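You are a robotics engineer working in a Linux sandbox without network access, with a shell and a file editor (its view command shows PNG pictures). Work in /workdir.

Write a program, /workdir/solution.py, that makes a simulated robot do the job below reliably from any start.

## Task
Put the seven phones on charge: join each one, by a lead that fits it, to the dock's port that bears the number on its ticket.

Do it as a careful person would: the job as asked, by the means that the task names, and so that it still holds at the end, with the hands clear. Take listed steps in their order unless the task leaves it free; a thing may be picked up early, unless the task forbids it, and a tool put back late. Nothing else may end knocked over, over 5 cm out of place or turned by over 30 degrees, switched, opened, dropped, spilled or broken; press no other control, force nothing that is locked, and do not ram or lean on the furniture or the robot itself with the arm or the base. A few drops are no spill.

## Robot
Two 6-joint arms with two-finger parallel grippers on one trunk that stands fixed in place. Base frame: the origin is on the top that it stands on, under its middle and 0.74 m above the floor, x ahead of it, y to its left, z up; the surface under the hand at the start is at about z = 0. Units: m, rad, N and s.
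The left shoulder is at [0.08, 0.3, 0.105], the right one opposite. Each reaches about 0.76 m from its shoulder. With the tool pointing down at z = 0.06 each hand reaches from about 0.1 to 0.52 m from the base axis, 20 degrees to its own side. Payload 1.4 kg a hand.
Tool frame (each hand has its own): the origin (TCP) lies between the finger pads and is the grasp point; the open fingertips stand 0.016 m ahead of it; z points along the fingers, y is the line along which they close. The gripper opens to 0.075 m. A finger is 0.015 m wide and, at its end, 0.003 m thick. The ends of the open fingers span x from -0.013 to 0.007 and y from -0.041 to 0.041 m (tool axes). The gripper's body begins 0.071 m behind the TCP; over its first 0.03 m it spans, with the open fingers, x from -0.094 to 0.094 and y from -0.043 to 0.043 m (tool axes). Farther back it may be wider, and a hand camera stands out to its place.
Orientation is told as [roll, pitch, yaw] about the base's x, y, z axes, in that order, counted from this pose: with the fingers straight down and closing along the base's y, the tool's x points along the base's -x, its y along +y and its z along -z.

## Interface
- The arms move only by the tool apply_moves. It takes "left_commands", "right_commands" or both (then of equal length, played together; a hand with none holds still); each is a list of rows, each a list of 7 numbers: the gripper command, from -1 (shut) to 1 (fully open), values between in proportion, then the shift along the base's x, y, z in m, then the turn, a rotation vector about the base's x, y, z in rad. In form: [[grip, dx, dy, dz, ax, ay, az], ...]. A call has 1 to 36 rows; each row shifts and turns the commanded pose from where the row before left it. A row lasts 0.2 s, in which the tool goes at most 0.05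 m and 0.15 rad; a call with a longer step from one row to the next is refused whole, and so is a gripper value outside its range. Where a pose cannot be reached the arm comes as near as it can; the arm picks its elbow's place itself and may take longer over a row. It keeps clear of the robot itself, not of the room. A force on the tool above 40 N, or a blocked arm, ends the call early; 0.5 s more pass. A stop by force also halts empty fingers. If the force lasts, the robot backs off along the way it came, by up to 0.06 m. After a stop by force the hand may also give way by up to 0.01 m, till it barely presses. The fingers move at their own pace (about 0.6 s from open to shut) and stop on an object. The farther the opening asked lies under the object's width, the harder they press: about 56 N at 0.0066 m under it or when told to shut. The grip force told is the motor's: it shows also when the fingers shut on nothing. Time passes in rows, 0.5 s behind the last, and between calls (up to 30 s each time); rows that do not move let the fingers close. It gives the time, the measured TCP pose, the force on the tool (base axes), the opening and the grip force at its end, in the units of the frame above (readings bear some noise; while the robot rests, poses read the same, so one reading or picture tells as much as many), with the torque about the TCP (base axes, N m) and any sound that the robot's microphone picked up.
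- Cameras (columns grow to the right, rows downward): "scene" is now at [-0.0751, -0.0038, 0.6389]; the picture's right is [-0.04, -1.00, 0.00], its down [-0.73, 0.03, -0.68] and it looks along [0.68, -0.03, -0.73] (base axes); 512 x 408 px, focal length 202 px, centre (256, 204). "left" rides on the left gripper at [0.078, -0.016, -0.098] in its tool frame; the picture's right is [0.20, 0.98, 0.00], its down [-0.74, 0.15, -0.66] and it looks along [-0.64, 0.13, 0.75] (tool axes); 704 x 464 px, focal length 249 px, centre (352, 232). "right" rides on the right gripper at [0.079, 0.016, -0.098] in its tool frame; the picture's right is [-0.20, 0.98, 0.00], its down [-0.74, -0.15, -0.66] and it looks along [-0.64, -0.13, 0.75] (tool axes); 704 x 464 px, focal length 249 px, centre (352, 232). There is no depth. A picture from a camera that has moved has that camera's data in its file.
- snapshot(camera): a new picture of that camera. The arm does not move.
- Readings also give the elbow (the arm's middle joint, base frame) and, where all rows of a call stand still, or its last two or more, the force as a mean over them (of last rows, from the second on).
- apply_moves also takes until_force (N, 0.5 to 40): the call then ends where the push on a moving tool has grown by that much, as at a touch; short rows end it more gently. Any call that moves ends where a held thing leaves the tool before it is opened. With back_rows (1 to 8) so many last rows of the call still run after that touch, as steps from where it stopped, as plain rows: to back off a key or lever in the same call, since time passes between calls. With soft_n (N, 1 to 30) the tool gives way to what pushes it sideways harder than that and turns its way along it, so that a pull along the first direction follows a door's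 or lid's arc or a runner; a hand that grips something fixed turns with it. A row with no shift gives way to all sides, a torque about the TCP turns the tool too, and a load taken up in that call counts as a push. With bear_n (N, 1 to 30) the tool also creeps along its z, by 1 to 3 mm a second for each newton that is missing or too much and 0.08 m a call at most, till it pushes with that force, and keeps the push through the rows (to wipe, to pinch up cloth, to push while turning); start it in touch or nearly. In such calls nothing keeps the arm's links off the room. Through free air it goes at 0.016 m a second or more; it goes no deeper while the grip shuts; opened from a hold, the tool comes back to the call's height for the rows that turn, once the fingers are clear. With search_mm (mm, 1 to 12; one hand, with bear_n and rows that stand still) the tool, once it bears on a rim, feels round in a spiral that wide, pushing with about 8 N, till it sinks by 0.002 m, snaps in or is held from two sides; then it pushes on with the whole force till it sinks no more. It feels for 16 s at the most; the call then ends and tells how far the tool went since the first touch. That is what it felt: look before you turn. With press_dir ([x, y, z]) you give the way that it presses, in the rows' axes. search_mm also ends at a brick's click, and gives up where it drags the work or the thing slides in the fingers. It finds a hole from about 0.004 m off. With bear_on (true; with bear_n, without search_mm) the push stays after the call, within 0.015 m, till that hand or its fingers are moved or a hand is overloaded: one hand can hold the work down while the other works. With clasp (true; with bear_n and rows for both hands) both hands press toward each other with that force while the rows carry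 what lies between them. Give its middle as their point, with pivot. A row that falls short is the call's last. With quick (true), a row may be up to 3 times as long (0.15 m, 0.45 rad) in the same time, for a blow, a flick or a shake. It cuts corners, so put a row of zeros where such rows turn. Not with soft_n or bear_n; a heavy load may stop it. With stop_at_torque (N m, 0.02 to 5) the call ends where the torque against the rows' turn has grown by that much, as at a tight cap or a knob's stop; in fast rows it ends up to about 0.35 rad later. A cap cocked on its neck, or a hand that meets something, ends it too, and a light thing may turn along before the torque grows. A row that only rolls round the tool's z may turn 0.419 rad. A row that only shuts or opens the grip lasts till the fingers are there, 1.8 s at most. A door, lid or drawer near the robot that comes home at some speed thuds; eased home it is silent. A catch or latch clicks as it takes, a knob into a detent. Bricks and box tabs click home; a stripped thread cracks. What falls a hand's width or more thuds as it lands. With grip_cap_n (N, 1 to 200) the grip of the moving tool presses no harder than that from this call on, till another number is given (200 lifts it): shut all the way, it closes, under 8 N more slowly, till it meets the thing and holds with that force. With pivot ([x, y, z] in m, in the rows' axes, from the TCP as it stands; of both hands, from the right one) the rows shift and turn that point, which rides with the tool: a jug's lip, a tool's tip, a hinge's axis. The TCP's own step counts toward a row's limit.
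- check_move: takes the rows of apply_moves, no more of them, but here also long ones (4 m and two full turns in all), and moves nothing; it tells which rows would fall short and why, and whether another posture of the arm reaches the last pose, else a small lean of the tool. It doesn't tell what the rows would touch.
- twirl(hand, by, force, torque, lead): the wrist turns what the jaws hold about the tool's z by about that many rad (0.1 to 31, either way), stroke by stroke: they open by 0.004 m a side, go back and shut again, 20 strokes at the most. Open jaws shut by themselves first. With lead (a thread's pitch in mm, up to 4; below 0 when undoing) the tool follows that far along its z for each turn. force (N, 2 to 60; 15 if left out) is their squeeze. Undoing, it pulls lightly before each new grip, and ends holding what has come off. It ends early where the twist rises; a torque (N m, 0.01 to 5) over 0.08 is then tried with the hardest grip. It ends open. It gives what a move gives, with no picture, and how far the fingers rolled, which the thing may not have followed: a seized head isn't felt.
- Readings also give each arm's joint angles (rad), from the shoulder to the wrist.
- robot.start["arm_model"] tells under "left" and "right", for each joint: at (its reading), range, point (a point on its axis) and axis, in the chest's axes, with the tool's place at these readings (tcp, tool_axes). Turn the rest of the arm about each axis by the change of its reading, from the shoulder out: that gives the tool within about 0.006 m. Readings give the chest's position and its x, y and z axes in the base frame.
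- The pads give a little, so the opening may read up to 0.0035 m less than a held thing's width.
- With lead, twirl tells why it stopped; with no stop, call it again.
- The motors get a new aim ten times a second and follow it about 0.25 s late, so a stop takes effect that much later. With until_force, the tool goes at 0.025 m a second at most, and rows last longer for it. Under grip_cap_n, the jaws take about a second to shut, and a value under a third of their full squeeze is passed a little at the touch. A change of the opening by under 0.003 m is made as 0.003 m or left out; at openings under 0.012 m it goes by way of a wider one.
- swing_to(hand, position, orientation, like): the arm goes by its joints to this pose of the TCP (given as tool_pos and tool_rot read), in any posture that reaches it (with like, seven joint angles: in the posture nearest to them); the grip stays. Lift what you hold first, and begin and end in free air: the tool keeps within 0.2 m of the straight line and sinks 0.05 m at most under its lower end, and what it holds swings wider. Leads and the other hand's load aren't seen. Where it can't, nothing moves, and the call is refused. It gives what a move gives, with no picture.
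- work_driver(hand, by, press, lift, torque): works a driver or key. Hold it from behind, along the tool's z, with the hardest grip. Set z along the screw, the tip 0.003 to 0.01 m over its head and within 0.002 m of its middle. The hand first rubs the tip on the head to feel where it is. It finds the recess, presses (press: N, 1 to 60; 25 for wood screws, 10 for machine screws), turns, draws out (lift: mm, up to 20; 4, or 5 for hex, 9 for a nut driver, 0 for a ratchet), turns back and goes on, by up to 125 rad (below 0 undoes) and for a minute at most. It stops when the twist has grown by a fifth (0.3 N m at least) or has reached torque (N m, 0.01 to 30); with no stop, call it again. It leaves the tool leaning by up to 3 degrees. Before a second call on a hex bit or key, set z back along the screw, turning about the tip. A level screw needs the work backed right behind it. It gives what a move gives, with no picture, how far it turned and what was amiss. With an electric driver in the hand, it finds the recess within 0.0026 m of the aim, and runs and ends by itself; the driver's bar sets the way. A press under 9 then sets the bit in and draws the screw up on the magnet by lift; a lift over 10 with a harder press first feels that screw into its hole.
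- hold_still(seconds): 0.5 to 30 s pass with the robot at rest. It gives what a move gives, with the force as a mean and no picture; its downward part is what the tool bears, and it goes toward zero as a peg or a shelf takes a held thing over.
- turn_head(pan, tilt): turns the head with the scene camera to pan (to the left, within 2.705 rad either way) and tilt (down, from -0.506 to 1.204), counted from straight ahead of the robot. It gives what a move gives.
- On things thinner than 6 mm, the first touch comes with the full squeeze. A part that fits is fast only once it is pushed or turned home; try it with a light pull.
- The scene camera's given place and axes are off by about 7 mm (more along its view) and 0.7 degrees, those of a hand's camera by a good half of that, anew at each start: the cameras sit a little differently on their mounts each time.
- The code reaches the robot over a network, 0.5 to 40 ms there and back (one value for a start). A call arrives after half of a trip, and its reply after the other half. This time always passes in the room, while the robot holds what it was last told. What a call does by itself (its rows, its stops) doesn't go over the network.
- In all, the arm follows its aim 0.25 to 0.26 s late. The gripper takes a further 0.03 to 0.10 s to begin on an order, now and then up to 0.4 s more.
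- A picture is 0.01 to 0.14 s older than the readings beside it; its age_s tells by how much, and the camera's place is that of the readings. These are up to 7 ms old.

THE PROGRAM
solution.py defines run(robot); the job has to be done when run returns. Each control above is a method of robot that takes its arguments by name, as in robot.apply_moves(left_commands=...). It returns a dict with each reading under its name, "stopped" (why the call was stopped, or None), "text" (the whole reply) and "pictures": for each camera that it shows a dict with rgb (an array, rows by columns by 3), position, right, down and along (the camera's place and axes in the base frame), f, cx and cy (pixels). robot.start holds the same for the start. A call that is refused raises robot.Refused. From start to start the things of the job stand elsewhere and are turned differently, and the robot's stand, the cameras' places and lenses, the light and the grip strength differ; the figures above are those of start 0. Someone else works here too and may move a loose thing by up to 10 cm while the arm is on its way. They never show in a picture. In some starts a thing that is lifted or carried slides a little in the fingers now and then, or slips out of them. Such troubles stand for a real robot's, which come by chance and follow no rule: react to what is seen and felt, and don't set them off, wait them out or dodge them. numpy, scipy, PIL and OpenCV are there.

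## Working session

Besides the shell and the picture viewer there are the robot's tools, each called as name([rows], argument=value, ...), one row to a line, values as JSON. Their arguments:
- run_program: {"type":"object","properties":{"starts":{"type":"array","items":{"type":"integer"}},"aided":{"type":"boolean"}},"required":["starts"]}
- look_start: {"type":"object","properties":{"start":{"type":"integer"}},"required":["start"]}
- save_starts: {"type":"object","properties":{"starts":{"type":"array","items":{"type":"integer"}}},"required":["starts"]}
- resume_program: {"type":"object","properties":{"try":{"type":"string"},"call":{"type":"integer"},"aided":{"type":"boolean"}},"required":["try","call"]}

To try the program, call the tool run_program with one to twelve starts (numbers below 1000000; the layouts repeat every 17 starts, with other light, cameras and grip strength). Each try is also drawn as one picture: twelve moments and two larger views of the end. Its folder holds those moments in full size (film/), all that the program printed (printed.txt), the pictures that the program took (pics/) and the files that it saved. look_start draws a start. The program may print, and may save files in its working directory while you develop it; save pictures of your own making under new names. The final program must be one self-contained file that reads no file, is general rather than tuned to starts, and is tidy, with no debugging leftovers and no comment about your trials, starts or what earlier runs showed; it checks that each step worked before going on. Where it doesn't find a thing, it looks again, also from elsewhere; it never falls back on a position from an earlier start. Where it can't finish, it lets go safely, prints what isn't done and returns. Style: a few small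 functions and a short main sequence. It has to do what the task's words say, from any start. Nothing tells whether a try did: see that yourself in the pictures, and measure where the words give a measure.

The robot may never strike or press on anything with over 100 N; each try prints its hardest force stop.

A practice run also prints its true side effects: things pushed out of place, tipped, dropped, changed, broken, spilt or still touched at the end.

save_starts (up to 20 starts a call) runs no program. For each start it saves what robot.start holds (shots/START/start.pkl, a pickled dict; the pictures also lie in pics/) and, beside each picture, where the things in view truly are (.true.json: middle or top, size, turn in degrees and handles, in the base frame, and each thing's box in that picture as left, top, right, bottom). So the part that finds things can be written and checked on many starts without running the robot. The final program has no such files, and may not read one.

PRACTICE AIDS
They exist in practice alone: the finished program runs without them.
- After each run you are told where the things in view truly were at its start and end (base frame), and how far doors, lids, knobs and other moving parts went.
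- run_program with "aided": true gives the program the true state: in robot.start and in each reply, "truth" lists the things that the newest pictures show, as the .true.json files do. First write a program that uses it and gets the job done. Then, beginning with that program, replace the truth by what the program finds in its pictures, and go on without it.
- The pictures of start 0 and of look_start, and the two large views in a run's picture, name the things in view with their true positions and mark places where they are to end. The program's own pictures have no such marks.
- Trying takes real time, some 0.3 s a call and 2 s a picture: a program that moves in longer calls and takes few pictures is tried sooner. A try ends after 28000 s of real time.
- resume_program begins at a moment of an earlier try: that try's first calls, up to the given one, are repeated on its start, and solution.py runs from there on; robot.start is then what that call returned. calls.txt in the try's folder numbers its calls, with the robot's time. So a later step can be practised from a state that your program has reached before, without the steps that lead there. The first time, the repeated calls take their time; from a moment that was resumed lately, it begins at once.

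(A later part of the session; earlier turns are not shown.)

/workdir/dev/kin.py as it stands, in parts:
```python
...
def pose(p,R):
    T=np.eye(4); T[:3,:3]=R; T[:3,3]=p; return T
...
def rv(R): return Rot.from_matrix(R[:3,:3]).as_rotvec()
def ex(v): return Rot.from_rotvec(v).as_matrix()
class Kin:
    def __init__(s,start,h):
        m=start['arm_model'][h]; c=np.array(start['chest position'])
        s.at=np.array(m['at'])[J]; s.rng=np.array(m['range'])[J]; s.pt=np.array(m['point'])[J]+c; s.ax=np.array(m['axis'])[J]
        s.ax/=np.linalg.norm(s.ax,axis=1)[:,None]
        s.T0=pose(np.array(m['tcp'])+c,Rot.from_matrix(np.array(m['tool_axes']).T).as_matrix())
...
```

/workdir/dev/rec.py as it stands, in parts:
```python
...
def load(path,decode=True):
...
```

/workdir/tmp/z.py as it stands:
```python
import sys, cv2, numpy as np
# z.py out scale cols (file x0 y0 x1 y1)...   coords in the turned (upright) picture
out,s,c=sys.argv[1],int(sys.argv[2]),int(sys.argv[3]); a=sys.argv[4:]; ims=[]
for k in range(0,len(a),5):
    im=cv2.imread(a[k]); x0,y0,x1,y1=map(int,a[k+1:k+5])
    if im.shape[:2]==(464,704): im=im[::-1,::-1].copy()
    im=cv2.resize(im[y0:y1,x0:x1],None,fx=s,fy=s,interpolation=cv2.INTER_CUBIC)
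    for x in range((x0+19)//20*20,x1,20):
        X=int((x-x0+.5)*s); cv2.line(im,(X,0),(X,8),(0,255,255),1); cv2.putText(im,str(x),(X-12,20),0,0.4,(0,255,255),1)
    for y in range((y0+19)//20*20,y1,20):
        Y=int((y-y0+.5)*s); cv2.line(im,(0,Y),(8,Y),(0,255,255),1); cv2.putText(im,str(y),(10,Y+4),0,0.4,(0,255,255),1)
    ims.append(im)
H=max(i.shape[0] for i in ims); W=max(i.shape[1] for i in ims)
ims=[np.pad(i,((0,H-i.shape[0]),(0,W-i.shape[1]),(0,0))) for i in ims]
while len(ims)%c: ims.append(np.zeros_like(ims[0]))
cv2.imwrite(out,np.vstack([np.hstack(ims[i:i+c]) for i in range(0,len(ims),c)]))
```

```bash
cd /workdir && cat > dev/vis.py <<'E'
import numpy as np, cv2, itertools
from kin import *
inv=np.linalg.inv
def apply(T,P): return P@T[:3,:3].T+T[:3,3]
def nudge(T,d): return pose(T[:3,3]+d[:3],ex(d[3:])@T[:3,:3])
def diff(A,B): return np.r_[A[:3,3]-B[:3,3],rv(A[:3,:3]@B[:3,:3].T)]
def sample(img,uv):
    sh=uv.shape[:-1]; u=uv.reshape(-1,2).astype('f'); n=len(u); w=1024; u=np.vstack([u,np.zeros((-n%w,2),'f')]).reshape(-1,w,2)
    return cv2.remap(img,u,None,cv2.INTER_CUBIC,borderMode=cv2.BORDER_REPLICATE).reshape((-1,)+img.shape[2:])[:n].reshape(sh+img.shape[2:])
class View:
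    def __init__(s,p,flip=True):
        g=-1 if flip else 1
        s.rgb=np.ascontiguousarray(p['rgb'][::g,::g]).astype('f'); s.f=p['f']; s.c=np.array([p['cx'],p['cy']])-.5
        s.read=pose(p['position'],Rot.from_matrix(np.array([g*p['right'],g*p['down'],p['along']]).T).as_matrix())
        s.grey=s.rgb.mean(2); s.size=np.array(s.grey.shape[::-1])
    def proj(s,P): return P[...,:2]/np.maximum(P[...,2:],0.01)*s.f+s.c
    def inside(s,uv,m=4): return ((uv>m)&(uv<s.size-1-m)).all(-1)
def seg(a,b,n,bright):
    a,b=np.array(a,float),np.array(b,float); t=(np.arange(n)+.5)/n
    return np.hstack([a+t[:,None]*(b-a),np.tile((b-a)/np.linalg.norm(b-a),(n,1)),np.tile(bright,(n,1))])
def rect(y0,y1,z0,z1,ny,nz,s,x=0,m=0.001):
    return np.vstack([seg((x,y0+m,z0),(x,y1-m,z0),ny,(0,0,s)),seg((x,y0+m,z1),(x,y1-m,z1),ny,(0,0,-s)),seg((x,y0,z0+m),(x,y0,z1-m),nz,(0,s,0)),seg((x,y1,z0+m),(x,y1,z1-m),nz,(0,-s,0))])
G0=np.array([0.0074,0.0032,0.0326,0.0173,0.018,0.0216]); PZ=0.02; PITCH=0.09
def dock_model(g=G0):
    w,h,a,b,z0,z1=g; E=[]
    for k in range(1,9):
        y=(4.5-k)*PITCH
        E+= [rect(y-w,y+w,PZ-h,PZ+h,6,3,-1),rect(y-b,y+a,PZ-z0,PZ+z1,10,8,1,m=0.002)]
    return np.vstack(E)
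def normals(v,E,T):
    P=apply(T,E[:,:3]); uv=v.proj(P); t=v.proj(P+1e-4*E[:,3:6]@T[:3,:3].T)-uv; b=v.proj(P+1e-4*E[:,6:9]@T[:3,:3].T)-uv
    n=np.stack([-t[:,1],t[:,0]],1); n/=np.linalg.norm(n,axis=1)[:,None]+1e-12; n*=np.sign((n*b).sum(1))[:,None]
    return uv,n,v.inside(uv)&(P[:,2]>0.03)
def find_edges(img,uv,n,reach):
    s=np.arange(-reach-1,reach+1.01,0.5); pr=sample(img,uv[:,None]+s[None,:,None]*n[:,None])
    g=pr[:,2:]-pr[:,:-2]; s=s[1:-1]
    k=1+np.argmax((g*np.exp(-.3*(s/reach)**2))[:,1:-1],1); i=np.arange(len(k)); a,b,c=g[i,k-1],g[i,k],g[i,k+1]
    return s[k]+.5*np.clip((a-c)/np.minimum(2*(a-2*b+c),-1e-6),-1,1), b/(pr[i,k+1]+15)
def coarse(v,E,C,span=0.11):
    """C: camera in the dock's frame"""
    lg=cv2.GaussianBlur(np.log(v.grey+15),(0,0),2.0); G=np.dstack(np.gradient(lg)[::-1]); G=G/(np.linalg.norm(G,axis=2,keepdims=True)+0.02)
    uv,n,ok=normals(v,E,inv(C)); P=apply(inv(C),E[ok,:3])[::2]; n=n[ok][::2]
    a=np.arange(-span,span+1e-6,0.012); H=ex(np.array(list(itertools.product(a,a,a[::2]))))
    U=np.rint(v.proj(np.einsum('hij,nj->hni',H,P))).astype(int); U=np.clip(U,0,v.size-1)
    sc=(G[U[...,1],U[...,0]]*n).sum((1,2))/len(n); k=sc.argmax()
    return C@pose(0,H[k].T),sc[k]
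def fit(v,E,C,sig=(0.02,0.1),reaches=(6,5,4,3,2,1.5,1.5)):
    img=cv2.GaussianBlur(v.grey,(0,0),0.7); C0=C; W=np.diag(np.repeat(sig,3)**-2.)
    for reach in reaches:
        uv,n,ok=normals(v,E,inv(C)); uv,n,P=uv[ok],n[ok],E[ok,:3]
        r,q=find_edges(img,uv,n,reach); w0=np.clip((q-0.015)/0.05,0,1)
        Jm=np.stack([((v.proj(apply(inv(nudge(C,1e-5*e)),P))-uv)*n).sum(1)/1e-5 for e in np.eye(6)],1)
        d=np.zeros(6)
        for it in range(6):
            w=w0/(1+((r-Jm@d)/(0.3*reach))**2)**2/(0.2*reach)**2
            A=Jm.T@(w[:,None]*Jm)+W; d=np.linalg.solve(A,Jm.T@(w*r)-W@diff(C,C0))
        C=nudge(C,d)
    e=r-Jm@d; good=(np.abs(e)<0.7)&(w0>0.3)
    return C,dict(n=good.sum(),of=len(e),rms=e[good].std(),idx=np.nonzero(ok)[0][good],uv=(uv+r[:,None]*n)[good],nrm=n[good],cov=inv(A))
E
cat > tmp/cal1.py <<'E'
import sys; sys.path.insert(0,'dev')
from vis import *; from rec import load; import pickle, time
np.set_printoptions(suppress=True,linewidth=200,precision=1)
E=dock_model(); out=[]
for s,y in ((0,0.0),(9,-0.125),(12,0.0),(13,0.105)):
    L=load(f'runs/004_start{s}/log.pkl'); D=pose((0.468,y,0),np.eye(3)); last=None
    for i,(n,k,r) in enumerate(L):
        if 't' in r: last=r
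        if n=='snapshot' and k['camera']!='scene':
            v=View(r['pictures'][k['camera']]); best=None
            for dx,dz in ((0,0),(0.015,0),(-0.015,0),(0,0.015),(0,-0.015)):
                C,sc=coarse(v,E,nudge(inv(D)@v.read,np.array([dx,0,dz,0,0,0]))); C,q=fit(v,E,C)
                if best is None or q['n']>best[1]['n']: best=(C,q,sc)
                if q['n']>0.65*q['of']: break
            C,q,sc=best
            d=diff(D@C,v.read); print(s,i,k['camera'][0],round(sc,2),q['n'],q['of'],round(q['rms'],2),d[:3]*1000,np.degrees(d[3:]))
            out.append((s,i,k['camera'],C,q,v.read,last))
pickle.dump(out,open('tmp/cal1.pkl','wb'))
E
time python3 tmp/cal1.py | sort -k1,1n -k3,3 -k2,2n
```

```text
0 5 l 0.52 231 270 0.27 [ 8.6 12.1 -6.9] [3.1 1.4 0.1]
0 8 l 0.35 332 378 0.27 [ 12.8  13.1 -11.4] [ 4.7 -0.5 -0.2]
0 11 l 0.37 145 216 0.32 [ 7.7  8.6 -5.1] [ 2.7  1.3 -0.4]
0 14 l 0.61 122 156 0.26 [  8.6  10.4 -12.9] [1.6 0.3 0.2]
0 17 l 0.43 145 216 0.28 [ 10.1  11.5 -12.9] [ 3.1 -0.   0.6]
0 20 l 0.4 233 280 0.29 [ 13.8  13.4 -13.9] [ 4.2 -0.6  0.2]
0 23 l 0.37 166 378 0.25 [ -9.7  -1.6 -56.5] [  4.7 -13.9   0.5]
0 26 l 0.25 107 179 0.3 [ 14.5  16.  -16.6] [ 4.  -0.6  0.2]
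0 29 l 0.4 349 432 0.27 [ 10.   11.1 -10.3] [3.6 0.2 0.2]
0 32 l 0.35 133 229 0.27 [11.4  8.7 -8. ] [ 3.8  0.4 -0.5]
0 36 l 0.37 117 170 0.3 [15.2  4.4 -5.7] [4.7 2.  0.5]
0 6 r 0.73 298 310 0.24 [-7.3  6.6 -3.2] [ 0.5 -1.7  0. ]
0 9 r 0.5 179 232 0.24 [-7.3  4.6 -5. ] [ 0.5 -2.4  0.1]
0 12 r 0.58 390 427 0.25 [-5.7 11.6 -3.4] [ 0.6 -1.   0.1]
0 15 r 0.44 308 378 0.24 [-3.3 11.5 -9.9] [ 0.5 -2.2  0.2]
0 18 r 0.53 268 324 0.26 [ -5.1  10.  -10.1] [ 0.5 -2.6  0.4]
0 21 r 0.63 207 247 0.25 [ -5.6   5.7 -10.7] [ 0.5 -3.3  0.6]
0 24 r 0.69 143 162 0.25 [ -5.1   1.4 -11. ] [ 0.4 -3.4  0.7]
0 27 r 0.53 388 432 0.25 [-3.6  3.1 -9.2] [ 0.3 -2.5  0.3]
0 30 r 0.38 136 209 0.22 [ -4.8   8.5 -11.5] [ 0.9 -3.5  0.5]
0 33 r 0.36 164 262 0.25 [-4.5  7.5 -5.3] [ 0.6 -2.3  0.2]
0 37 r 0.47 135 185 0.29 [ 0.1 10.1  0.7] [ 0.2 -0.7  0.3]
9 5 l 0.54 198 225 0.26 [ -6.8 -12.9  -6.2] [-0.  -2.4  0.2]
9 8 l 0.45 307 353 0.25 [ -2.  -15.7  -5.5] [-0.1 -1.2 -0. ]
9 11 l 0.38 98 164 0.29 [ 0.2 -8.5 -7. ] [-0.5 -2.3 -0.5]
9 14 l 0.7 88 105 0.21 [  2.2  -4.4 -12.8] [-0.4 -3.8 -1.2]
9 17 l 0.62 138 162 0.25 [ -2.4 -11.5 -11.3] [-0.  -3.6  0.3]
9 20 l 0.47 189 250 0.25 [ -1.6 -10.1 -13.4] [-0.4 -3.5 -0.8]
9 23 l 0.52 283 324 0.27 [  0.8 -15.8 -11.5] [ 0.1 -2.5 -0.1]
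9 26 l 0.56 97 138 0.21 [  0.2 -13.3 -12.5] [-0.2 -3.3 -0.4]
9 29 l 0.36 333 432 0.26 [ -0.2 -10.2  -8.1] [-0.3 -2.3 -0.3]
9 32 l 0.52 141 191 0.27 [ -0.4 -13.   -7.1] [-0.2 -2.4 -0.2]
9 36 l 0.57 76 103 0.32 [  2.9 -24.8  -2.7] [ 2.4 -1.4  1.1]
9 6 r 0.36 295 353 0.27 [  4.7 -24.3  -3.3] [-2.4  4.5  2.4]
9 9 r 0.42 184 293 0.28 [  8.5 -20.6   2.7] [-0.2  4.2  2.8]
9 12 r 0.25 338 432 0.28 [12.2 59.5 -7.4] [-6.1  2.7  2.5]
9 15 r 0.22 101 432 0.27 [ -9.    0.3 -26.5] [-8.3 -3.5 -1.5]
9 18 r 0.17 112 356 0.29 [13.3 -4.4  1.7] [-7.8  6.5 -1.6]
9 21 r 0.39 231 277 0.27 [  7.2 -25.6 -10.4] [-3.3  3.7  2.2]
9 24 r 0.48 174 217 0.27 [  4.4 -19.1 -12.5] [-0.5  3.   2.5]
9 27 r 0.32 128 390 0.31 [  3.2 -10.8 -29.2] [-5.2 -2.2 -2.3]
9 30 r 0.27 86 270 0.3 [ -6.1   2.4 -34.6] [-5.  -2.4  0.4]
9 33 r 0.34 214 309 0.27 [ 11.6 -24.4   0.8] [-2.3  3.7  2.9]
9 37 r 0.27 115 310 0.29 [ 3.5 -8.   6.5] [-4.7  4.3  2.2]
12 5 l 0.47 259 283 0.27 [-8.4 11.7 -4.2] [ 0.  -1.6  1.8]
12 8 l 0.5 378 405 0.25 [-6.   8.7 -6.6] [ 0.3 -1.8  1.4]
12 11 l 0.32 150 216 0.28 [-9.5 11.  -2.5] [ 0.6 -1.9  2. ]
12 14 l 0.53 130 162 0.24 [ -9.4  14.6 -12. ] [-0.6 -3.3  1.5]
12 17 l 0.54 170 217 0.22 [ -6.5  13.8 -10.5] [-0.3 -2.8  1.5]
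12 20 l 0.55 256 302 0.25 [ -4.6  12.2 -11. ] [ 0.  -2.7  1.3]
12 23 l 0.51 339 378 0.23 [ -3.9   9.7 -14.2] [ 0.3 -3.1  1.3]
12 26 l 0.42 122 205 0.29 [ -3.6   8.9 -11.8] [-0.  -3.4  1.2]
12 29 l 0.37 290 432 0.28 [10.2 10.   3.5] [-0.1  2.4  0.6]
12 32 l 0.37 170 249 0.28 [-5.7 10.9 -3.8] [ 0.7 -2.2  1.6]
12 36 l 0.57 114 167 0.19 [ 2.8 10.9  3. ] [-0.1  0.3  1.2]
12 6 r 0.63 292 311 0.23 [-3.6  3.1  1.4] [-2.6  0.5  3.6]
12 9 r 0.43 178 247 0.27 [-1.1  1.5  2.8] [-0.9  0.3  4.3]
12 12 r 0.57 379 426 0.24 [ 0.1  4.9 -1.9] [-3.6 -0.3  3.8]
12 15 r 0.5 318 378 0.25 [ 2.5  4.1 -8. ] [-4.3 -1.1  3.5]
12 18 r 0.6 263 321 0.24 [ 0.5  3.2 -6.4] [-4.  -0.8  3.6]
12 21 r 0.74 201 241 0.23 [ 0.3  0.5 -3.4] [-3.1 -0.   3.7]
12 24 r 0.74 140 165 0.27 [-0.9 -0.  -4.6] [-2.3 -0.2  3.8]
12 27 r 0.62 379 432 0.23 [ 3.4 -0.5 -3.2] [-3.5 -1.1  3.4]
12 30 r 0.49 136 207 0.19 [-1.5  5.2 -6.4] [-3.3  0.3  3.4]
12 33 r 0.41 159 263 0.27 [2.3 4.3 0.5] [-1.8 -0.1  4.3]
12 37 r 0.55 151 208 0.25 [5.9 5.9 5.4] [-3.5  2.   3.7]
13 5 l 0.38 251 324 0.26 [ 4.2 13.4 -6.4] [1.4 0.2 2.5]
13 8 l 0.45 390 432 0.27 [ 5.8 12.5 -8.7] [ 2.1 -1.5  2.1]
13 11 l 0.5 192 270 0.29 [ 4.7 11.5 -5.6] [1.9 0.1 1.8]
13 14 l 0.58 172 213 0.27 [  5.5  11.  -10.8] [ 0.2 -0.4  2.5]
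13 17 l 0.38 217 270 0.27 [  5.2  13.1 -13. ] [ 0.9 -1.5  2.4]
13 20 l 0.48 294 346 0.28 [  7.3  12.1 -12.7] [ 1.6 -2.1  2.3]
13 23 l 0.55 372 406 0.26 [  8.4  10.7 -12.9] [ 1.9 -2.5  2.3]
13 26 l 0.24 108 252 0.29 [  7.8   8.2 -19.1] [ 2.2 -3.7  3.5]
13 29 l 0.51 336 389 0.28 [  3.3  12.7 -10.5] [ 1.5 -0.8  2.3]
13 32 l 0.38 194 294 0.26 [ 7.3  9.8 -6.6] [ 2.5 -0.6  1.7]
13 36 l 0.44 165 222 0.29 [ 9.6  9.  -1.8] [1.6 0.7 2.3]
13 6 r 0.55 214 237 0.25 [ 2.9  3.5 -9.2] [-0.9 -0.9  2.7]
13 9 r 0.3 101 169 0.25 [  1.7   3.3 -10.3] [ 0.2 -1.4  2.9]
13 12 r 0.41 301 362 0.26 [  6.8   7.3 -10.3] [-2.  -0.7  2.7]
13 15 r 0.64 259 315 0.27 [  9.7   6.1 -17.5] [-2.5 -2.2  2.6]
13 18 r 0.65 200 255 0.3 [  7.1   4.7 -17.2] [-2.1 -2.6  3. ]
13 21 r 0.48 124 162 0.28 [  6.5   1.8 -15.6] [-1.4 -2.5  3. ]
13 24 r 0.74 93 105 0.28 [ 14.9  -0.8 -11.1] [-0.2 -0.7  4. ]
13 27 r 0.44 338 432 0.27 [ 10.6   5.4 -12.4] [-1.5 -2.   2.7]
13 30 r 0.48 106 139 0.26 [  4.1   1.  -18. ] [-1.6 -2.3  2.7]
13 33 r 0.38 122 200 0.28 [  7.1   3.8 -11.7] [-0.2 -1.3  3.3]
13 37 r 0.62 67 108 0.24 [10.5  4.3 -3. ] [-1.2  0.1  3.2]
real	0m12.973s
user	0m12.966s
sys	0m0.159s
```

```bash
cd /workdir && cat > tmp/cal2.py <<'E'
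import sys; sys.path.insert(0,'dev')
from vis import *; from rec import load; import pickle, time
from scipy.optimize import least_squares
from scipy.sparse import lil_matrix
np.set_printoptions(suppress=True,linewidth=200,precision=2)
O=[o for o in pickle.load(open('tmp/cal1.pkl','rb')) if o[4]['n']>0.72*o[4]['of'] and o[4]['n']>120]
B=np.stack([dock_model(G0+1e-3*e)[:,:3]-dock_model(G0)[:,:3] for e in np.eye(6)]); E0=dock_model(G0)[:,:3]
def solve(O,free):
    def one(o,g,d):
        P=(E0+np.tensordot(g[:6],B,1))[o[4]['idx']]; P=apply(inv(nudge(o[3],d*1e-3)),P); x=P[:,:2]/P[:,2:]; r2=(x**2).sum(1)[:,None]
        uv=x*(1+g[9]*0.01*r2)*(249+g[6])+[351.5+g[7],231.5+g[8]]
        return ((uv-o[4]['uv'])*o[4]['nrm']).sum(1)+g[10]
    g=np.zeros(11); D=np.zeros((len(O),6))
    for it in range(5):
        A=np.zeros((11,11)); b=np.zeros(11); S=[]; rr=[]
        for o,d in zip(O,D):
            r=one(o,g,d); Jg=np.stack([(one(o,g+1e-3*e,d)-r)/1e-3 for e in np.eye(11)],1); Jd=np.stack([(one(o,g,d+1e-3*e)-r)/1e-3 for e in np.eye(6)],1)
            M=np.linalg.pinv(Jd); Q=Jg-Jd@(M@Jg); A+=Q.T@Q; b+=Q.T@r; S.append((M,r,Jg)); rr.append(r)
        A+=np.diag(np.where(free,0,1e12)); dg=-np.linalg.solve(A,b); g+=dg
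        for d,(M,r,Jg) in zip(D,S): d-=M@(r+Jg@dg)
    print(len(O),'geo',G0*1000+g[:6],'f,cx,cy,k1,bias',g[6:],'sd',(np.sqrt(np.diag(inv(A)))*0.2)[6:],'rms',np.concatenate(rr).std().round(3)); return g,D
solve(O,[1]*6+[0]*5); solve(O,[1]*11)
for s in (0,9,12,13):
    for h in ('left','right'):
        print(s,h,end=' '); solve([o for o in O if o[0]==s and o[2]==h],[1]*11)
E
time python3 tmp/cal2.py
```

```text
54 geo [ 7.15  2.97 32.71 17.01 18.04 21.94] f,cx,cy,k1,bias [ 0. -0. -0. -0. -0.] sd [0. 0. 0. 0. 0.] rms 0.218
54 geo [ 7.18  3.02 32.69 16.98 18.12 22.05] f,cx,cy,k1,bias [ 3.89 -0.29 -2.63 -0.03 -0.03] sd [0.92 0.18 1.52 0.01 0.01] rms 0.217
0 left 5 geo [ 7.12  2.89 32.89 16.95 17.71 21.57] f,cx,cy,k1,bias [14.88  0.64 17.87  0.08 -0.02] sd [3.59 0.64 6.51 0.03 0.02] rms 0.22
0 right 9 geo [ 7.2   3.02 32.63 17.   18.12 22.09] f,cx,cy,k1,bias [ 2.01  0.01 -3.74 -0.06 -0.03] sd [2.11 0.52 3.47 0.02 0.02] rms 0.197
9 left 7 geo [ 7.16  3.07 32.84 16.86 18.2  22.19] f,cx,cy,k1,bias [ 2.26 -2.76 -8.   -0.05 -0.05] sd [2.46 0.72 4.92 0.03 0.02] rms 0.212
9 right 4 geo [ 7.11  2.85 32.75 16.93 17.12 20.92] f,cx,cy,k1,bias [11.59 -1.46 32.31 -0.04 -0.03] sd [ 7.47  1.39 16.05  0.03  0.03] rms 0.223
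12 left 6 geo [ 7.23  3.11 32.65 16.86 18.19 22.06] f,cx,cy,k1,bias [ 7.4  -0.98 -4.41 -0.03 -0.1 ] sd [ 7.67  1.9  10.22  0.02  0.02] rms 0.193
12 right 9 geo [ 7.18  3.12 32.64 17.   18.19 22.08] f,cx,cy,k1,bias [ 2.18  2.3  -5.34 -0.07  0.04] sd [1.84 0.46 3.   0.01 0.02] rms 0.21
13 left 8 geo [ 7.18  2.99 32.67 16.99 18.23 22.2 ] f,cx,cy,k1,bias [ 3.05 -2.3  -6.67  0.01 -0.04] sd [4.34 0.51 5.48 0.01 0.02] rms 0.213
13 right 6 geo [ 7.22  2.95 32.57 17.15 17.93 21.82] f,cx,cy,k1,bias [ 9.56  0.82  4.86 -0.08 -0.07] sd [3.05 0.64 5.48 0.03 0.02] rms 0.22
real	0m1.467s
user	0m1.590s
sys	0m0.044s
```

```bash
cd /workdir && sed -i 's/^G0=.*; PZ=0.02/G0=np.array([0.00715,0.003,0.0328,0.017,0.018,0.022]); PZ=0.02/' dev/vis.py && python3 tmp/cal1.py >/dev/null; cat > tmp/cal3.py <<'E'
import sys; sys.path.insert(0,'dev')
from vis import *; from rec import load; import pickle, time
O=[o for o in pickle.load(open('tmp/cal1.pkl','rb')) if o[4]['n']>0.72*o[4]['of'] and o[4]['n']>120]
LL={s:load(f'runs/004_start{s}/log.pkl') for s in (0,9,12,13)}
ims=[]
for s,i,x in ((12,15,0),(12,12,0),(12,15,-0.008),(12,12,-0.008),(12,20,-0.008),(12,23,-0.008),(13,23,-0.008),(9,23,-0.008)):
    o=[o for o in O if o[:2]==(s,i)][0]; v=View(LL[s][i][2]['pictures'][o[2]])
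    Z,Y=np.meshgrid(np.arange(0.09,-0.01,-0.0004),np.arange(0.38,-0.38,-0.0004),indexing='ij')
    im=np.clip(sample(v.rgb,v.proj(apply(inv(o[3]),np.stack([x+0*Y,Y,Z],-1)))),0,255).astype('u1')[...,::-1].copy()
    for z in range(0,90,10):
        for X in range(0,1900,250): cv2.line(im,(X,int((90-z)/.4)),(X+12,int((90-z)/.4)),(0,255,255) if z%50 else (0,0,255),1)
    for y in range(-360,361,20): cv2.line(im,(int((380-y)/.4),0),(int((380-y)/.4),8 if y%100 else 20),(0,255,255),1)
    ims.append(im)
cv2.imwrite('tmp/a.png',np.vstack(ims))
E
python3 tmp/cal3.py
```

```text
(no output)
```

View /workdir/tmp/a.png

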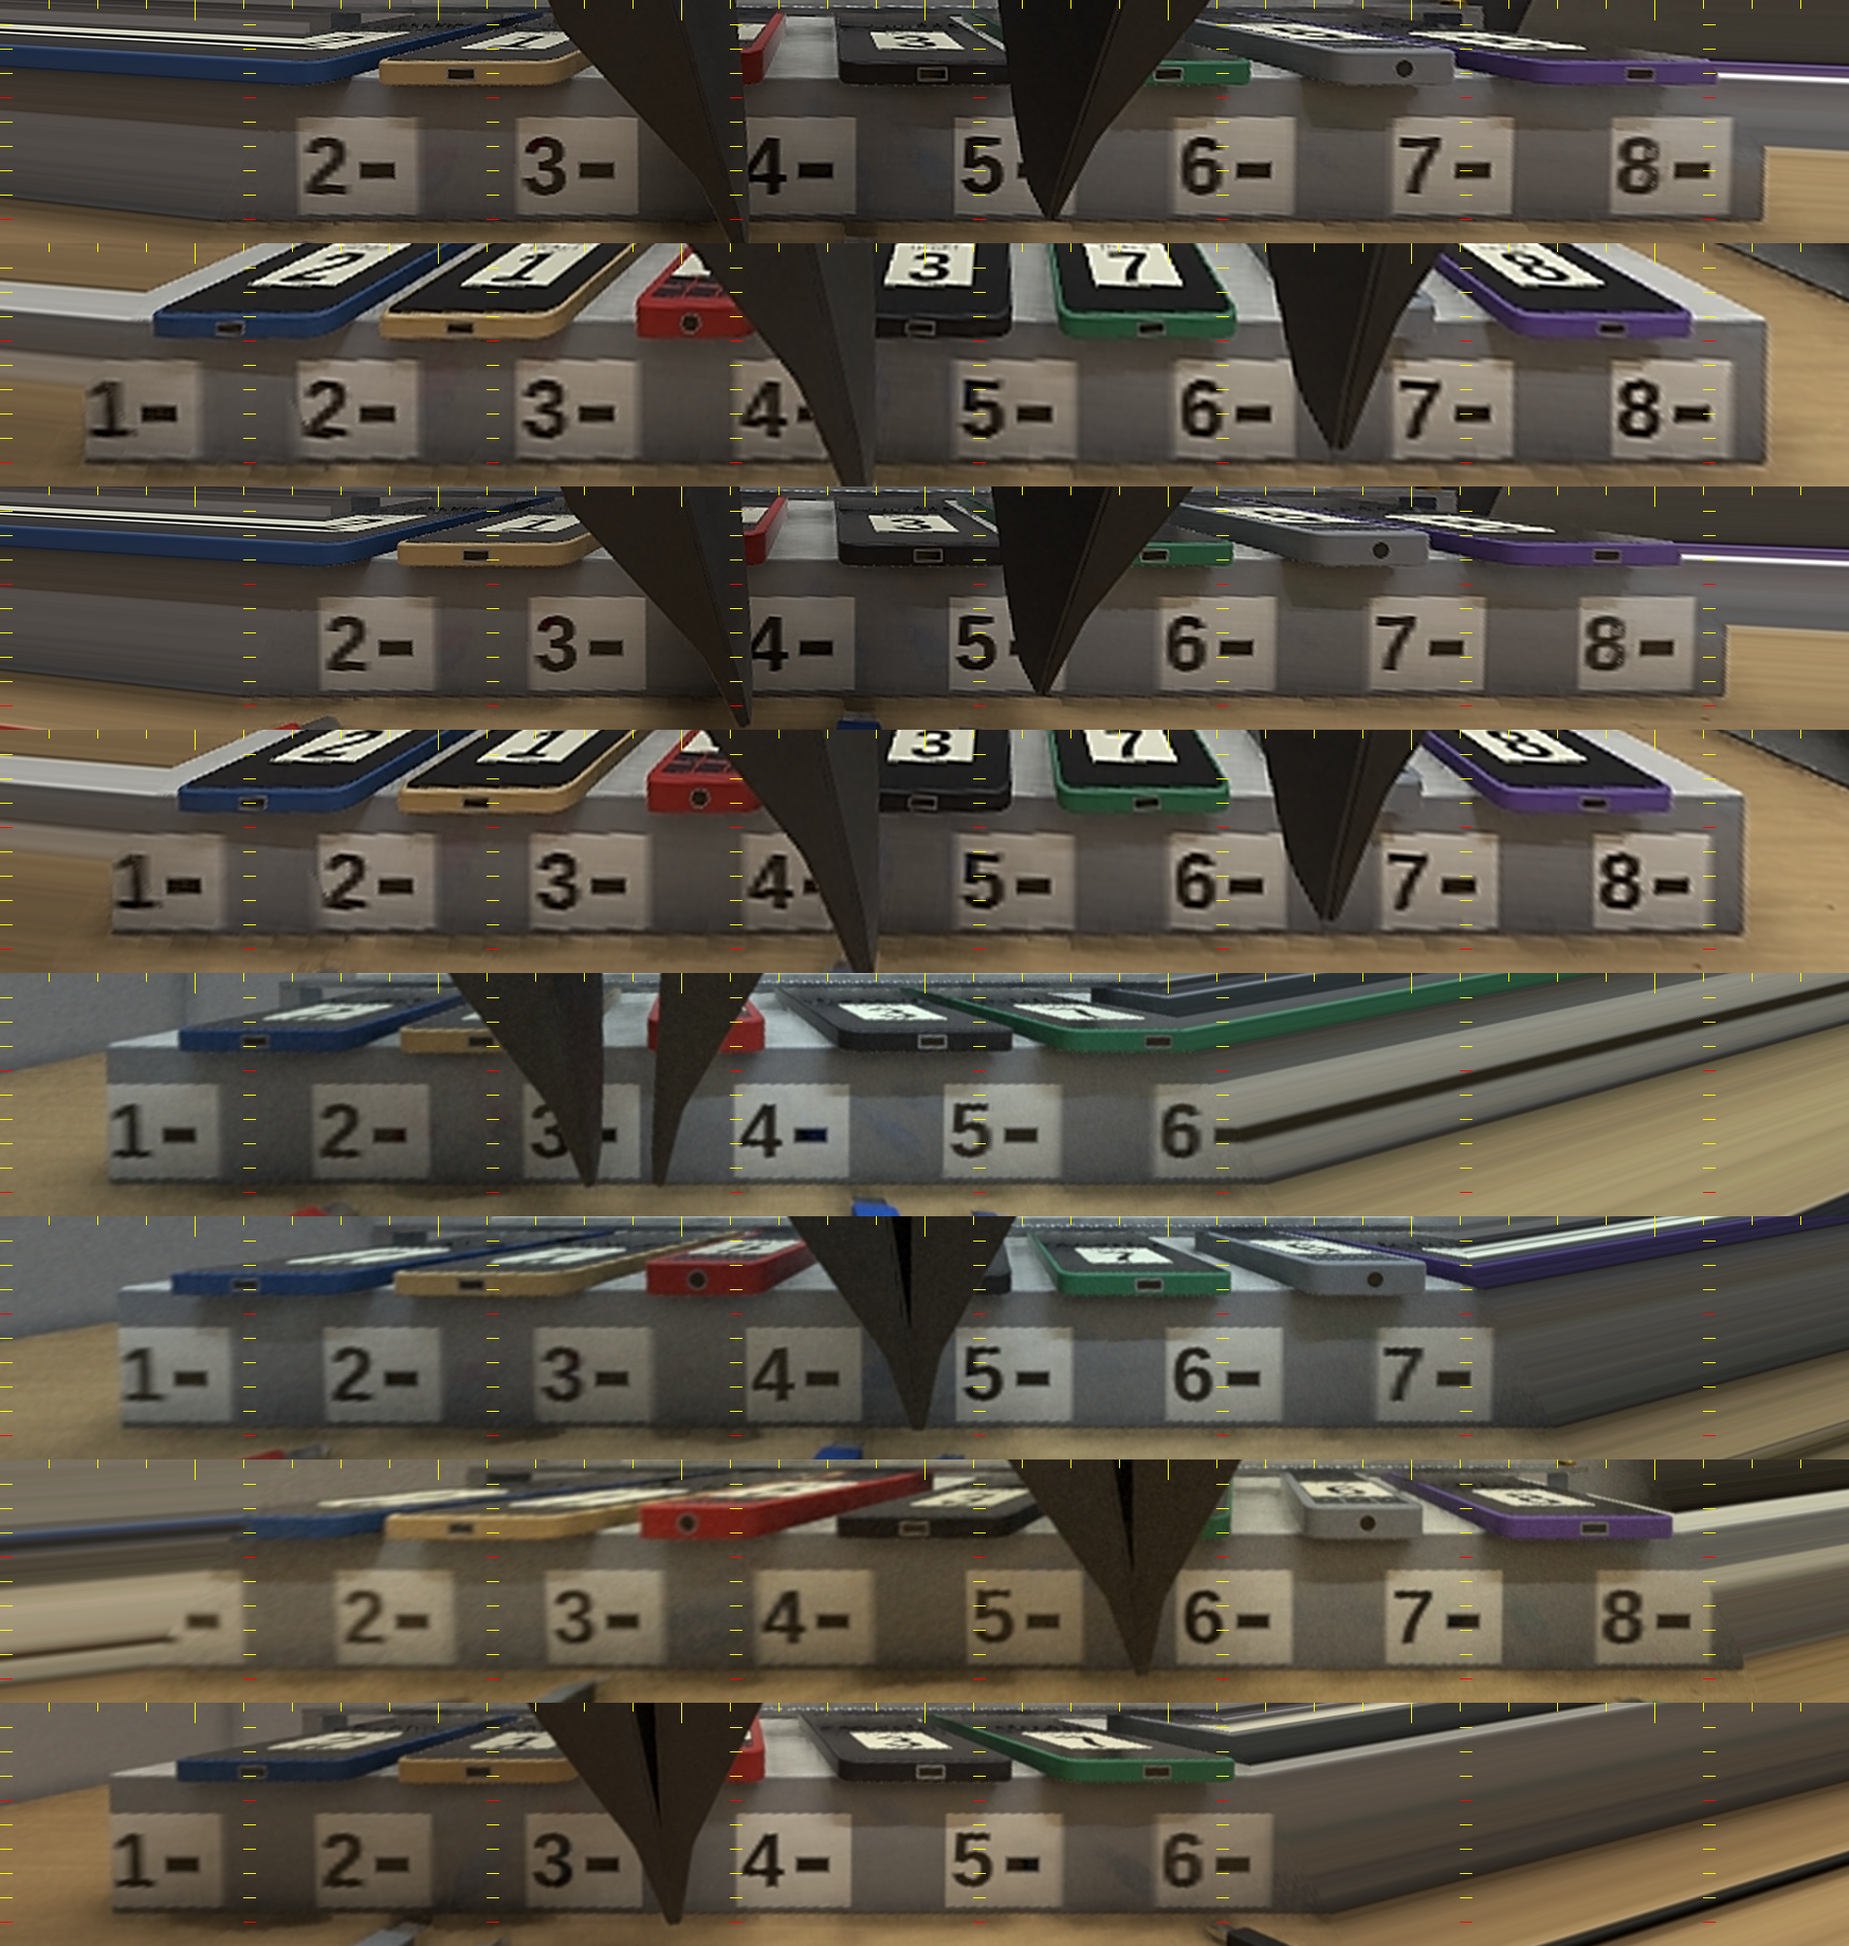

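```bash
cd /workdir && cat > tmp/cal4.py <<'E'
import sys; sys.path.insert(0,'dev')
from vis import *; from rec import load; import pickle, time
from scipy.optimize import least_squares
np.set_printoptions(suppress=True,linewidth=200,precision=2)
O=[o for o in pickle.load(open('tmp/cal1.pkl','rb')) if o[4]['n']>0.66*o[4]['of'] and o[4]['n']>110]
LL={s:load(f'runs/004_start{s}/log.pkl') for s in (0,9,12,13)}
V={o[:2]:View(LL[o[0]][o[1]][2]['pictures'][o[2]]) for o in O}
def disc(x,y,z,r):
    a=np.arange(14)*2*np.pi/14; d=np.stack([0*a,np.cos(a),np.sin(a)],1)
    return np.hstack([[x,y,z]+r*d,np.cross(d,[1,0,0]),d])
def gen(model,g,OO,reaches=(3,2,1.5,1.5,1.5),thr=0.05):
    g=np.array(g,float)
    for reach in reaches:
        obs=[]
        for o in OO:
            v=V[o[:2]]; uv,n,ok=normals(v,model(g),inv(o[3]))
            if ok.mean()<0.3: continue
            r,q=find_edges(v.grey,uv,n,reach); good=ok&(q>thr)
            if good.sum()>0.6*ok.sum(): obs.append((o,v,good,uv+r[:,None]*n,n))
        if len(obs)<2: return g*np.nan,0,0
        f=lambda g: np.concatenate([((v.proj(apply(inv(o[3]),model(g)[:,:3]))-uv)*n).sum(1)[good] for o,v,good,uv,n in obs])
        s=least_squares(f,g,loss='cauchy',f_scale=0.3,x_scale=1e-3); g=s.x
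    return g*1000,len(obs),np.median(np.abs(s.fun)).round(2)
def hrect(x,y,z,a,b):
    m=.003
    return np.vstack([seg((x-a,y-b+m,z),(x-a,y+b-m,z),8,(1,0,0)),seg((x+a,y-b+m,z),(x+a,y+b-m,z),8,(-1,0,0)),seg((x-a+m,y-b,z),(x+a-m,y-b,z),8,(0,1,0)),seg((x-a+m,y+b,z),(x+a-m,y+b,z),8,(0,-1,0))])
if __name__=='__main__':
  for j in range(7):
    y=(3-j)*0.09
    for s in (0,9,12,13):
        OO=[o for o in O if o[0]==s and abs(o[3][1,3]-y)<0.17]
        if j in (2,5): print(j,s,*gen(lambda g:disc(*g),[-0.013,y,0.066,0.0035],OO),end=' | ')
        else: print(j,s,*gen(lambda g:rect(g[1]-g[3],g[1]+g[3],g[2]-g[4],g[2]+g[4],5,3,-1,g[0],0.0008),[-0.013,y,0.0635,0.005,0.002],OO),end=' | ')
        OO=[o for o in O if o[0]==s and o[3][2,3]>0.14]
        print(*gen(lambda g:hrect(*g),[0.035,y,0.073 if j in (2,5) else 0.068,0.022,0.018],OO,(6,4,3,2,1.5),0.15))
  print('top edge',*gen(lambda g:np.vstack([seg((g[0],y-.006,g[1]),(g[0],y+.006,g[1]),4,(0,0,1)) for y in (np.arange(8)-3.5)*.09]),[0,0.059],O,thr=0.02))
  print('foot',*gen(lambda g:seg((g[0],-.34,g[1]),(g[0],.34,g[1]),100,(0,0,-1)),[0,0.0],O,thr=0.02))
E
python3 tmp/cal4.py
```

```text
0 0 [-13.1  270.06  63.19   4.66   1.45] 5 0.16 | [ 28.37 269.7   68.14  19.11  19.25] 4 0.18
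0 9 [-14.03 269.52  63.59   4.68   1.53] 4 0.19 | [nan nan nan nan nan] 0 0
0 12 [-12.91 269.57  63.01   4.39   1.44] 5 0.19 | [ 27.97 269.66  68.35  18.85  18.93] 5 0.19
0 13 [-13.85 269.83  63.26   4.63   1.5 ] 5 0.17 | [ 26.83 269.46  68.73  19.96  19.26] 5 0.17
1 0 [-13.03 179.25  63.     4.67   1.6 ] 6 0.21 | [ 26.96 178.88  68.87  18.95  18.77] 3 0.18
1 9 [-14.29 179.85  63.33   4.78   1.71] 7 0.34 | [ 27.32 179.52  68.75  20.    18.89] 5 0.22
1 12 [-12.76 179.79  62.92   4.86   1.71] 6 0.15 | [ 27.98 179.72  68.42  18.64  18.71] 2 0.08
1 13 [-13.46 179.72  63.28   4.97   1.59] 4 0.17 | [ 27.81 179.59  68.38  19.13  19.12] 4 0.18
2 0 [-14.15  89.76  65.35   2.91] 6 0.26 | [28.44 89.63 72.36 19.83 18.84] 6 0.2
2 9 [-14.47  89.13  65.73   3.09] 3 0.24 | [27.39 89.37 72.77 19.59 18.66] 5 0.23
2 12 [-14.14  89.79  65.45   3.03] 8 0.25 | [27.21 89.93 72.81 19.69 18.6 ] 6 0.13
2 13 [-14.07  89.85  65.29   2.92] 7 0.23 | [28.78 89.79 72.08 19.77 18.69] 3 0.11
3 0 [-14.04  -0.05  63.26   4.55   1.49] 4 0.11 | [28.05  0.04 68.34 19.47 19.01] 5 0.2
3 9 [-13.71  -0.07  63.3    4.57   1.52] 5 0.17 | [28.24 -0.25 68.24 19.57 19.01] 3 0.11
3 12 [-13.38   0.03  63.22   4.68   1.56] 5 0.11 | [27.78  0.2  68.51 18.61 18.86] 7 0.22
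3 13 [-13.68  -0.13  63.23   4.42   1.37] 7 0.19 | [27.71 -0.05 68.35 19.89 18.88] 6 0.19
4 0 [-13.58 -89.75  63.26   4.69   1.46] 6 0.16 | [ 27.99 -89.69  68.42  19.34  19.01] 6 0.2
4 9 [-14.33 -89.79  63.35   4.62   1.6 ] 4 0.21 | [ 33.17 -89.98  68.18  24.79  18.97] 3 0.14
4 12 [-13.73 -89.98  63.35   4.74   1.68] 9 0.22 | [ 27.57 -89.72  68.63  18.69  18.67] 5 0.26
4 13 [-13.52 -90.16  63.09   4.66   1.47] 6 0.23 | [ 28.16 -89.82  68.22  19.57  19.31] 5 0.26
5 0 [ -13.45 -179.85   65.17    3.03] 4 0.31 | [  29.37 -179.94   72.15   20.16   18.64] 2 0.13
5 9 [ -14.15 -179.89   65.56    3.03] 3 0.2 | [  36.8  -181.26   68.23   20.66   19.07] 3 0.12
5 12 [ -14.29 -179.93   65.47    3.13] 4 0.09 | [  29.22 -179.82   72.32   19.94   18.52] 3 0.14
5 13 [ -14.57 -179.79   65.32    2.99] 8 0.28 | [  27.73 -179.78   72.66   20.65   18.6 ] 4 0.09
6 0 [ -13.56 -270.12   63.23    4.67    1.53] 5 0.17 | [  28.34 -270.29   68.22   19.27   19.12] 5 0.19
6 9 [  -7.58 -276.13   61.95    4.65    1.52] 2 0.1 | [nan nan nan nan nan] 0 0
6 12 [ -13.54 -270.14   63.34    4.74    1.65] 5 0.16 | [  27.96 -270.1    68.45   18.84   18.77] 5 0.14
6 13 [ -14.35 -270.13   63.19    4.65    1.44] 3 0.09 | [nan nan nan nan nan] 0 0
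top edge [ 0.91 57.71] 59 0.3
foot [ 0.07 -1.2 ] 65 0.15
```

```bash
cd /workdir && P=runs/003_start0/pics; Q=runs/004_start12/pics; python3 tmp/z.py tmp/a.png 5 2 $P/009_right.png 410 310 600 464 $P/005_left.png 520 300 704 464 $Q/021_left.png 450 270 640 424 $Q/018_left.png 270 170 460 334
```

```text
(no output)
```

View /workdir/tmp/a.png

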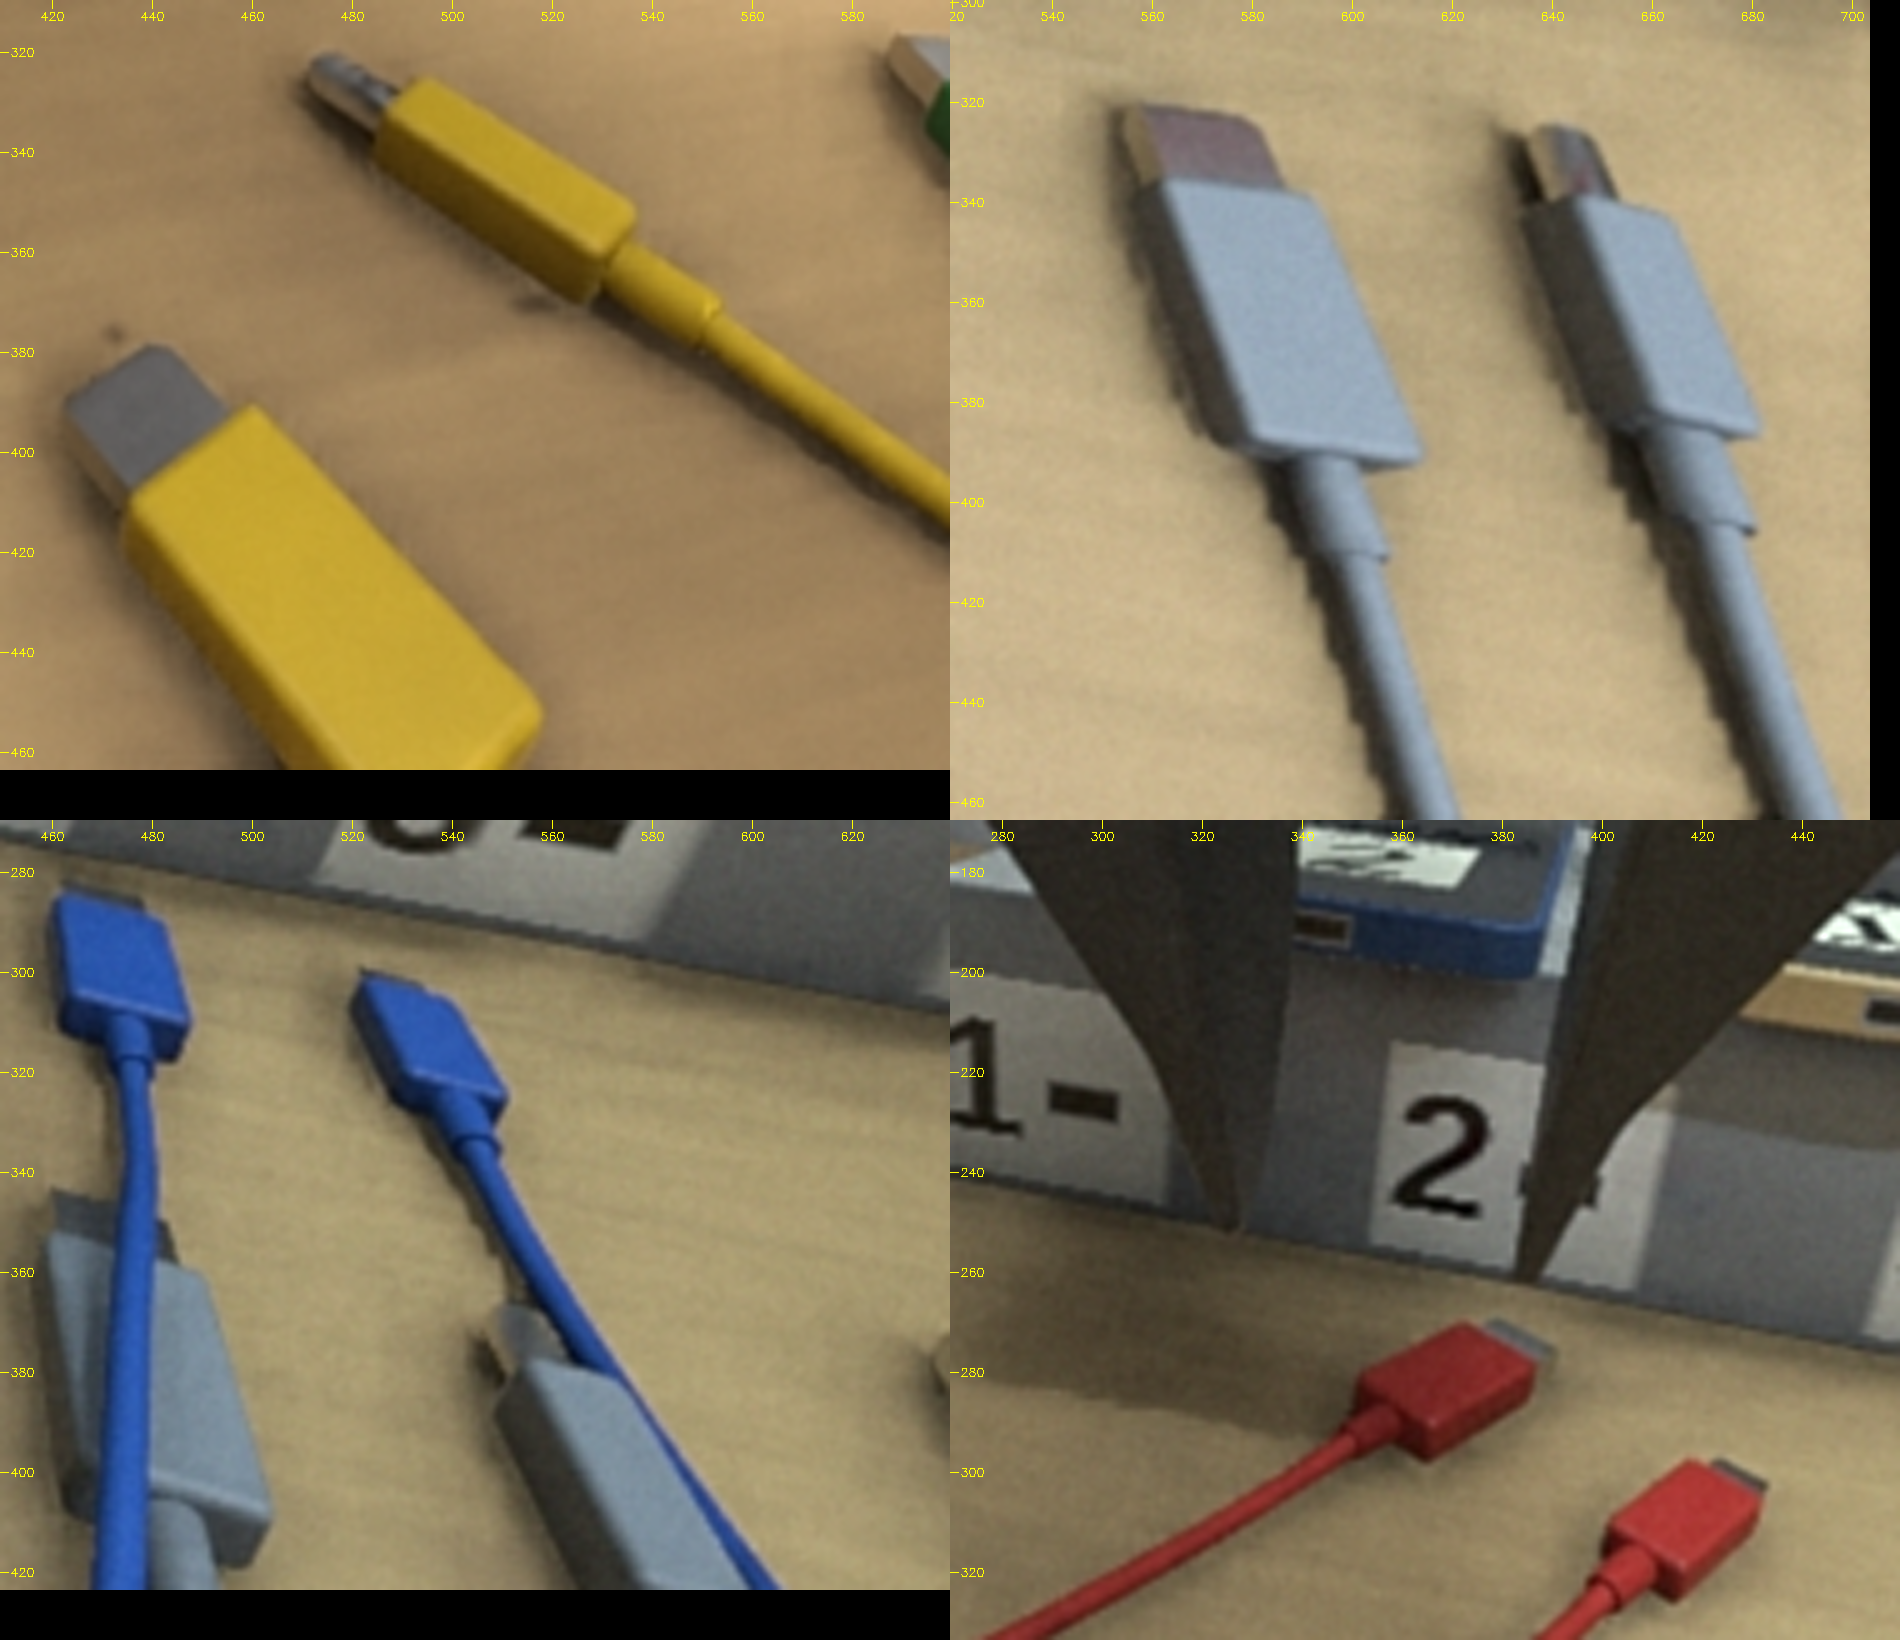

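```bash
cd /workdir && cat > tmp/cal5.py <<'E'
import sys; sys.path.insert(0,'dev'); sys.path.insert(0,'tmp')
from cal4 import *
ex_=[dock_model()]
for j in range(7):
    y=(3-j)*.09
    if j in (2,5): ex_+=[disc(-0.014,y,0.0654,0.003),hrect(0.028,y,0.0724,0.019,0.019)]
    else: ex_+=[rect(y-.00465,y+.00465,.0633-.0015,.0633+.0015,5,3,-1,-0.0138,0.0008),hrect(0.028,y,0.0684,0.019,0.019)]
E=np.vstack(ex_)
X,Z=np.meshgrid(np.arange(-0.03,0.22,0.00025),np.arange(0.12,-0.01,-0.00025)); acc=0*X; cnt=0*X+1e-3; O2=[]
for o in O:
    v=V[o[:2]]; C,q=fit(v,E,o[3],reaches=(3,2,1.5,1.5)); O2.append(o[:3]+(C,q)+o[5:]); g=np.log(v.grey+15)
    for y in np.arange(-.33,.331,0.03):
        uv=v.proj(apply(inv(C),np.stack([X,0*X+y,Z],-1))); ok=v.inside(uv)
        d=sample(g,uv-[0,.5])-sample(g,uv+[0,.5]); acc+=ok*np.clip(d,-.1,.1); cnt+=ok
pickle.dump(O2,open('tmp/cal5.pkl','wb'))
im=cv2.cvtColor(np.clip(128+acc/cnt*2000,0,255).astype('u1'),cv2.COLOR_GRAY2BGR)
for x in range(-20,220,20): cv2.putText(im,'|%d'%x,(int((x+30)*4)-2,510),0,.4,(0,255,255))
for z in range(0,120,10): cv2.putText(im,'-%d'%z,(0,int((120-z)*4)+3),0,.4,(0,255,255))
cv2.imwrite('tmp/a.png',im)
E
python3 tmp/cal5.py
```

```text
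(no output)
```

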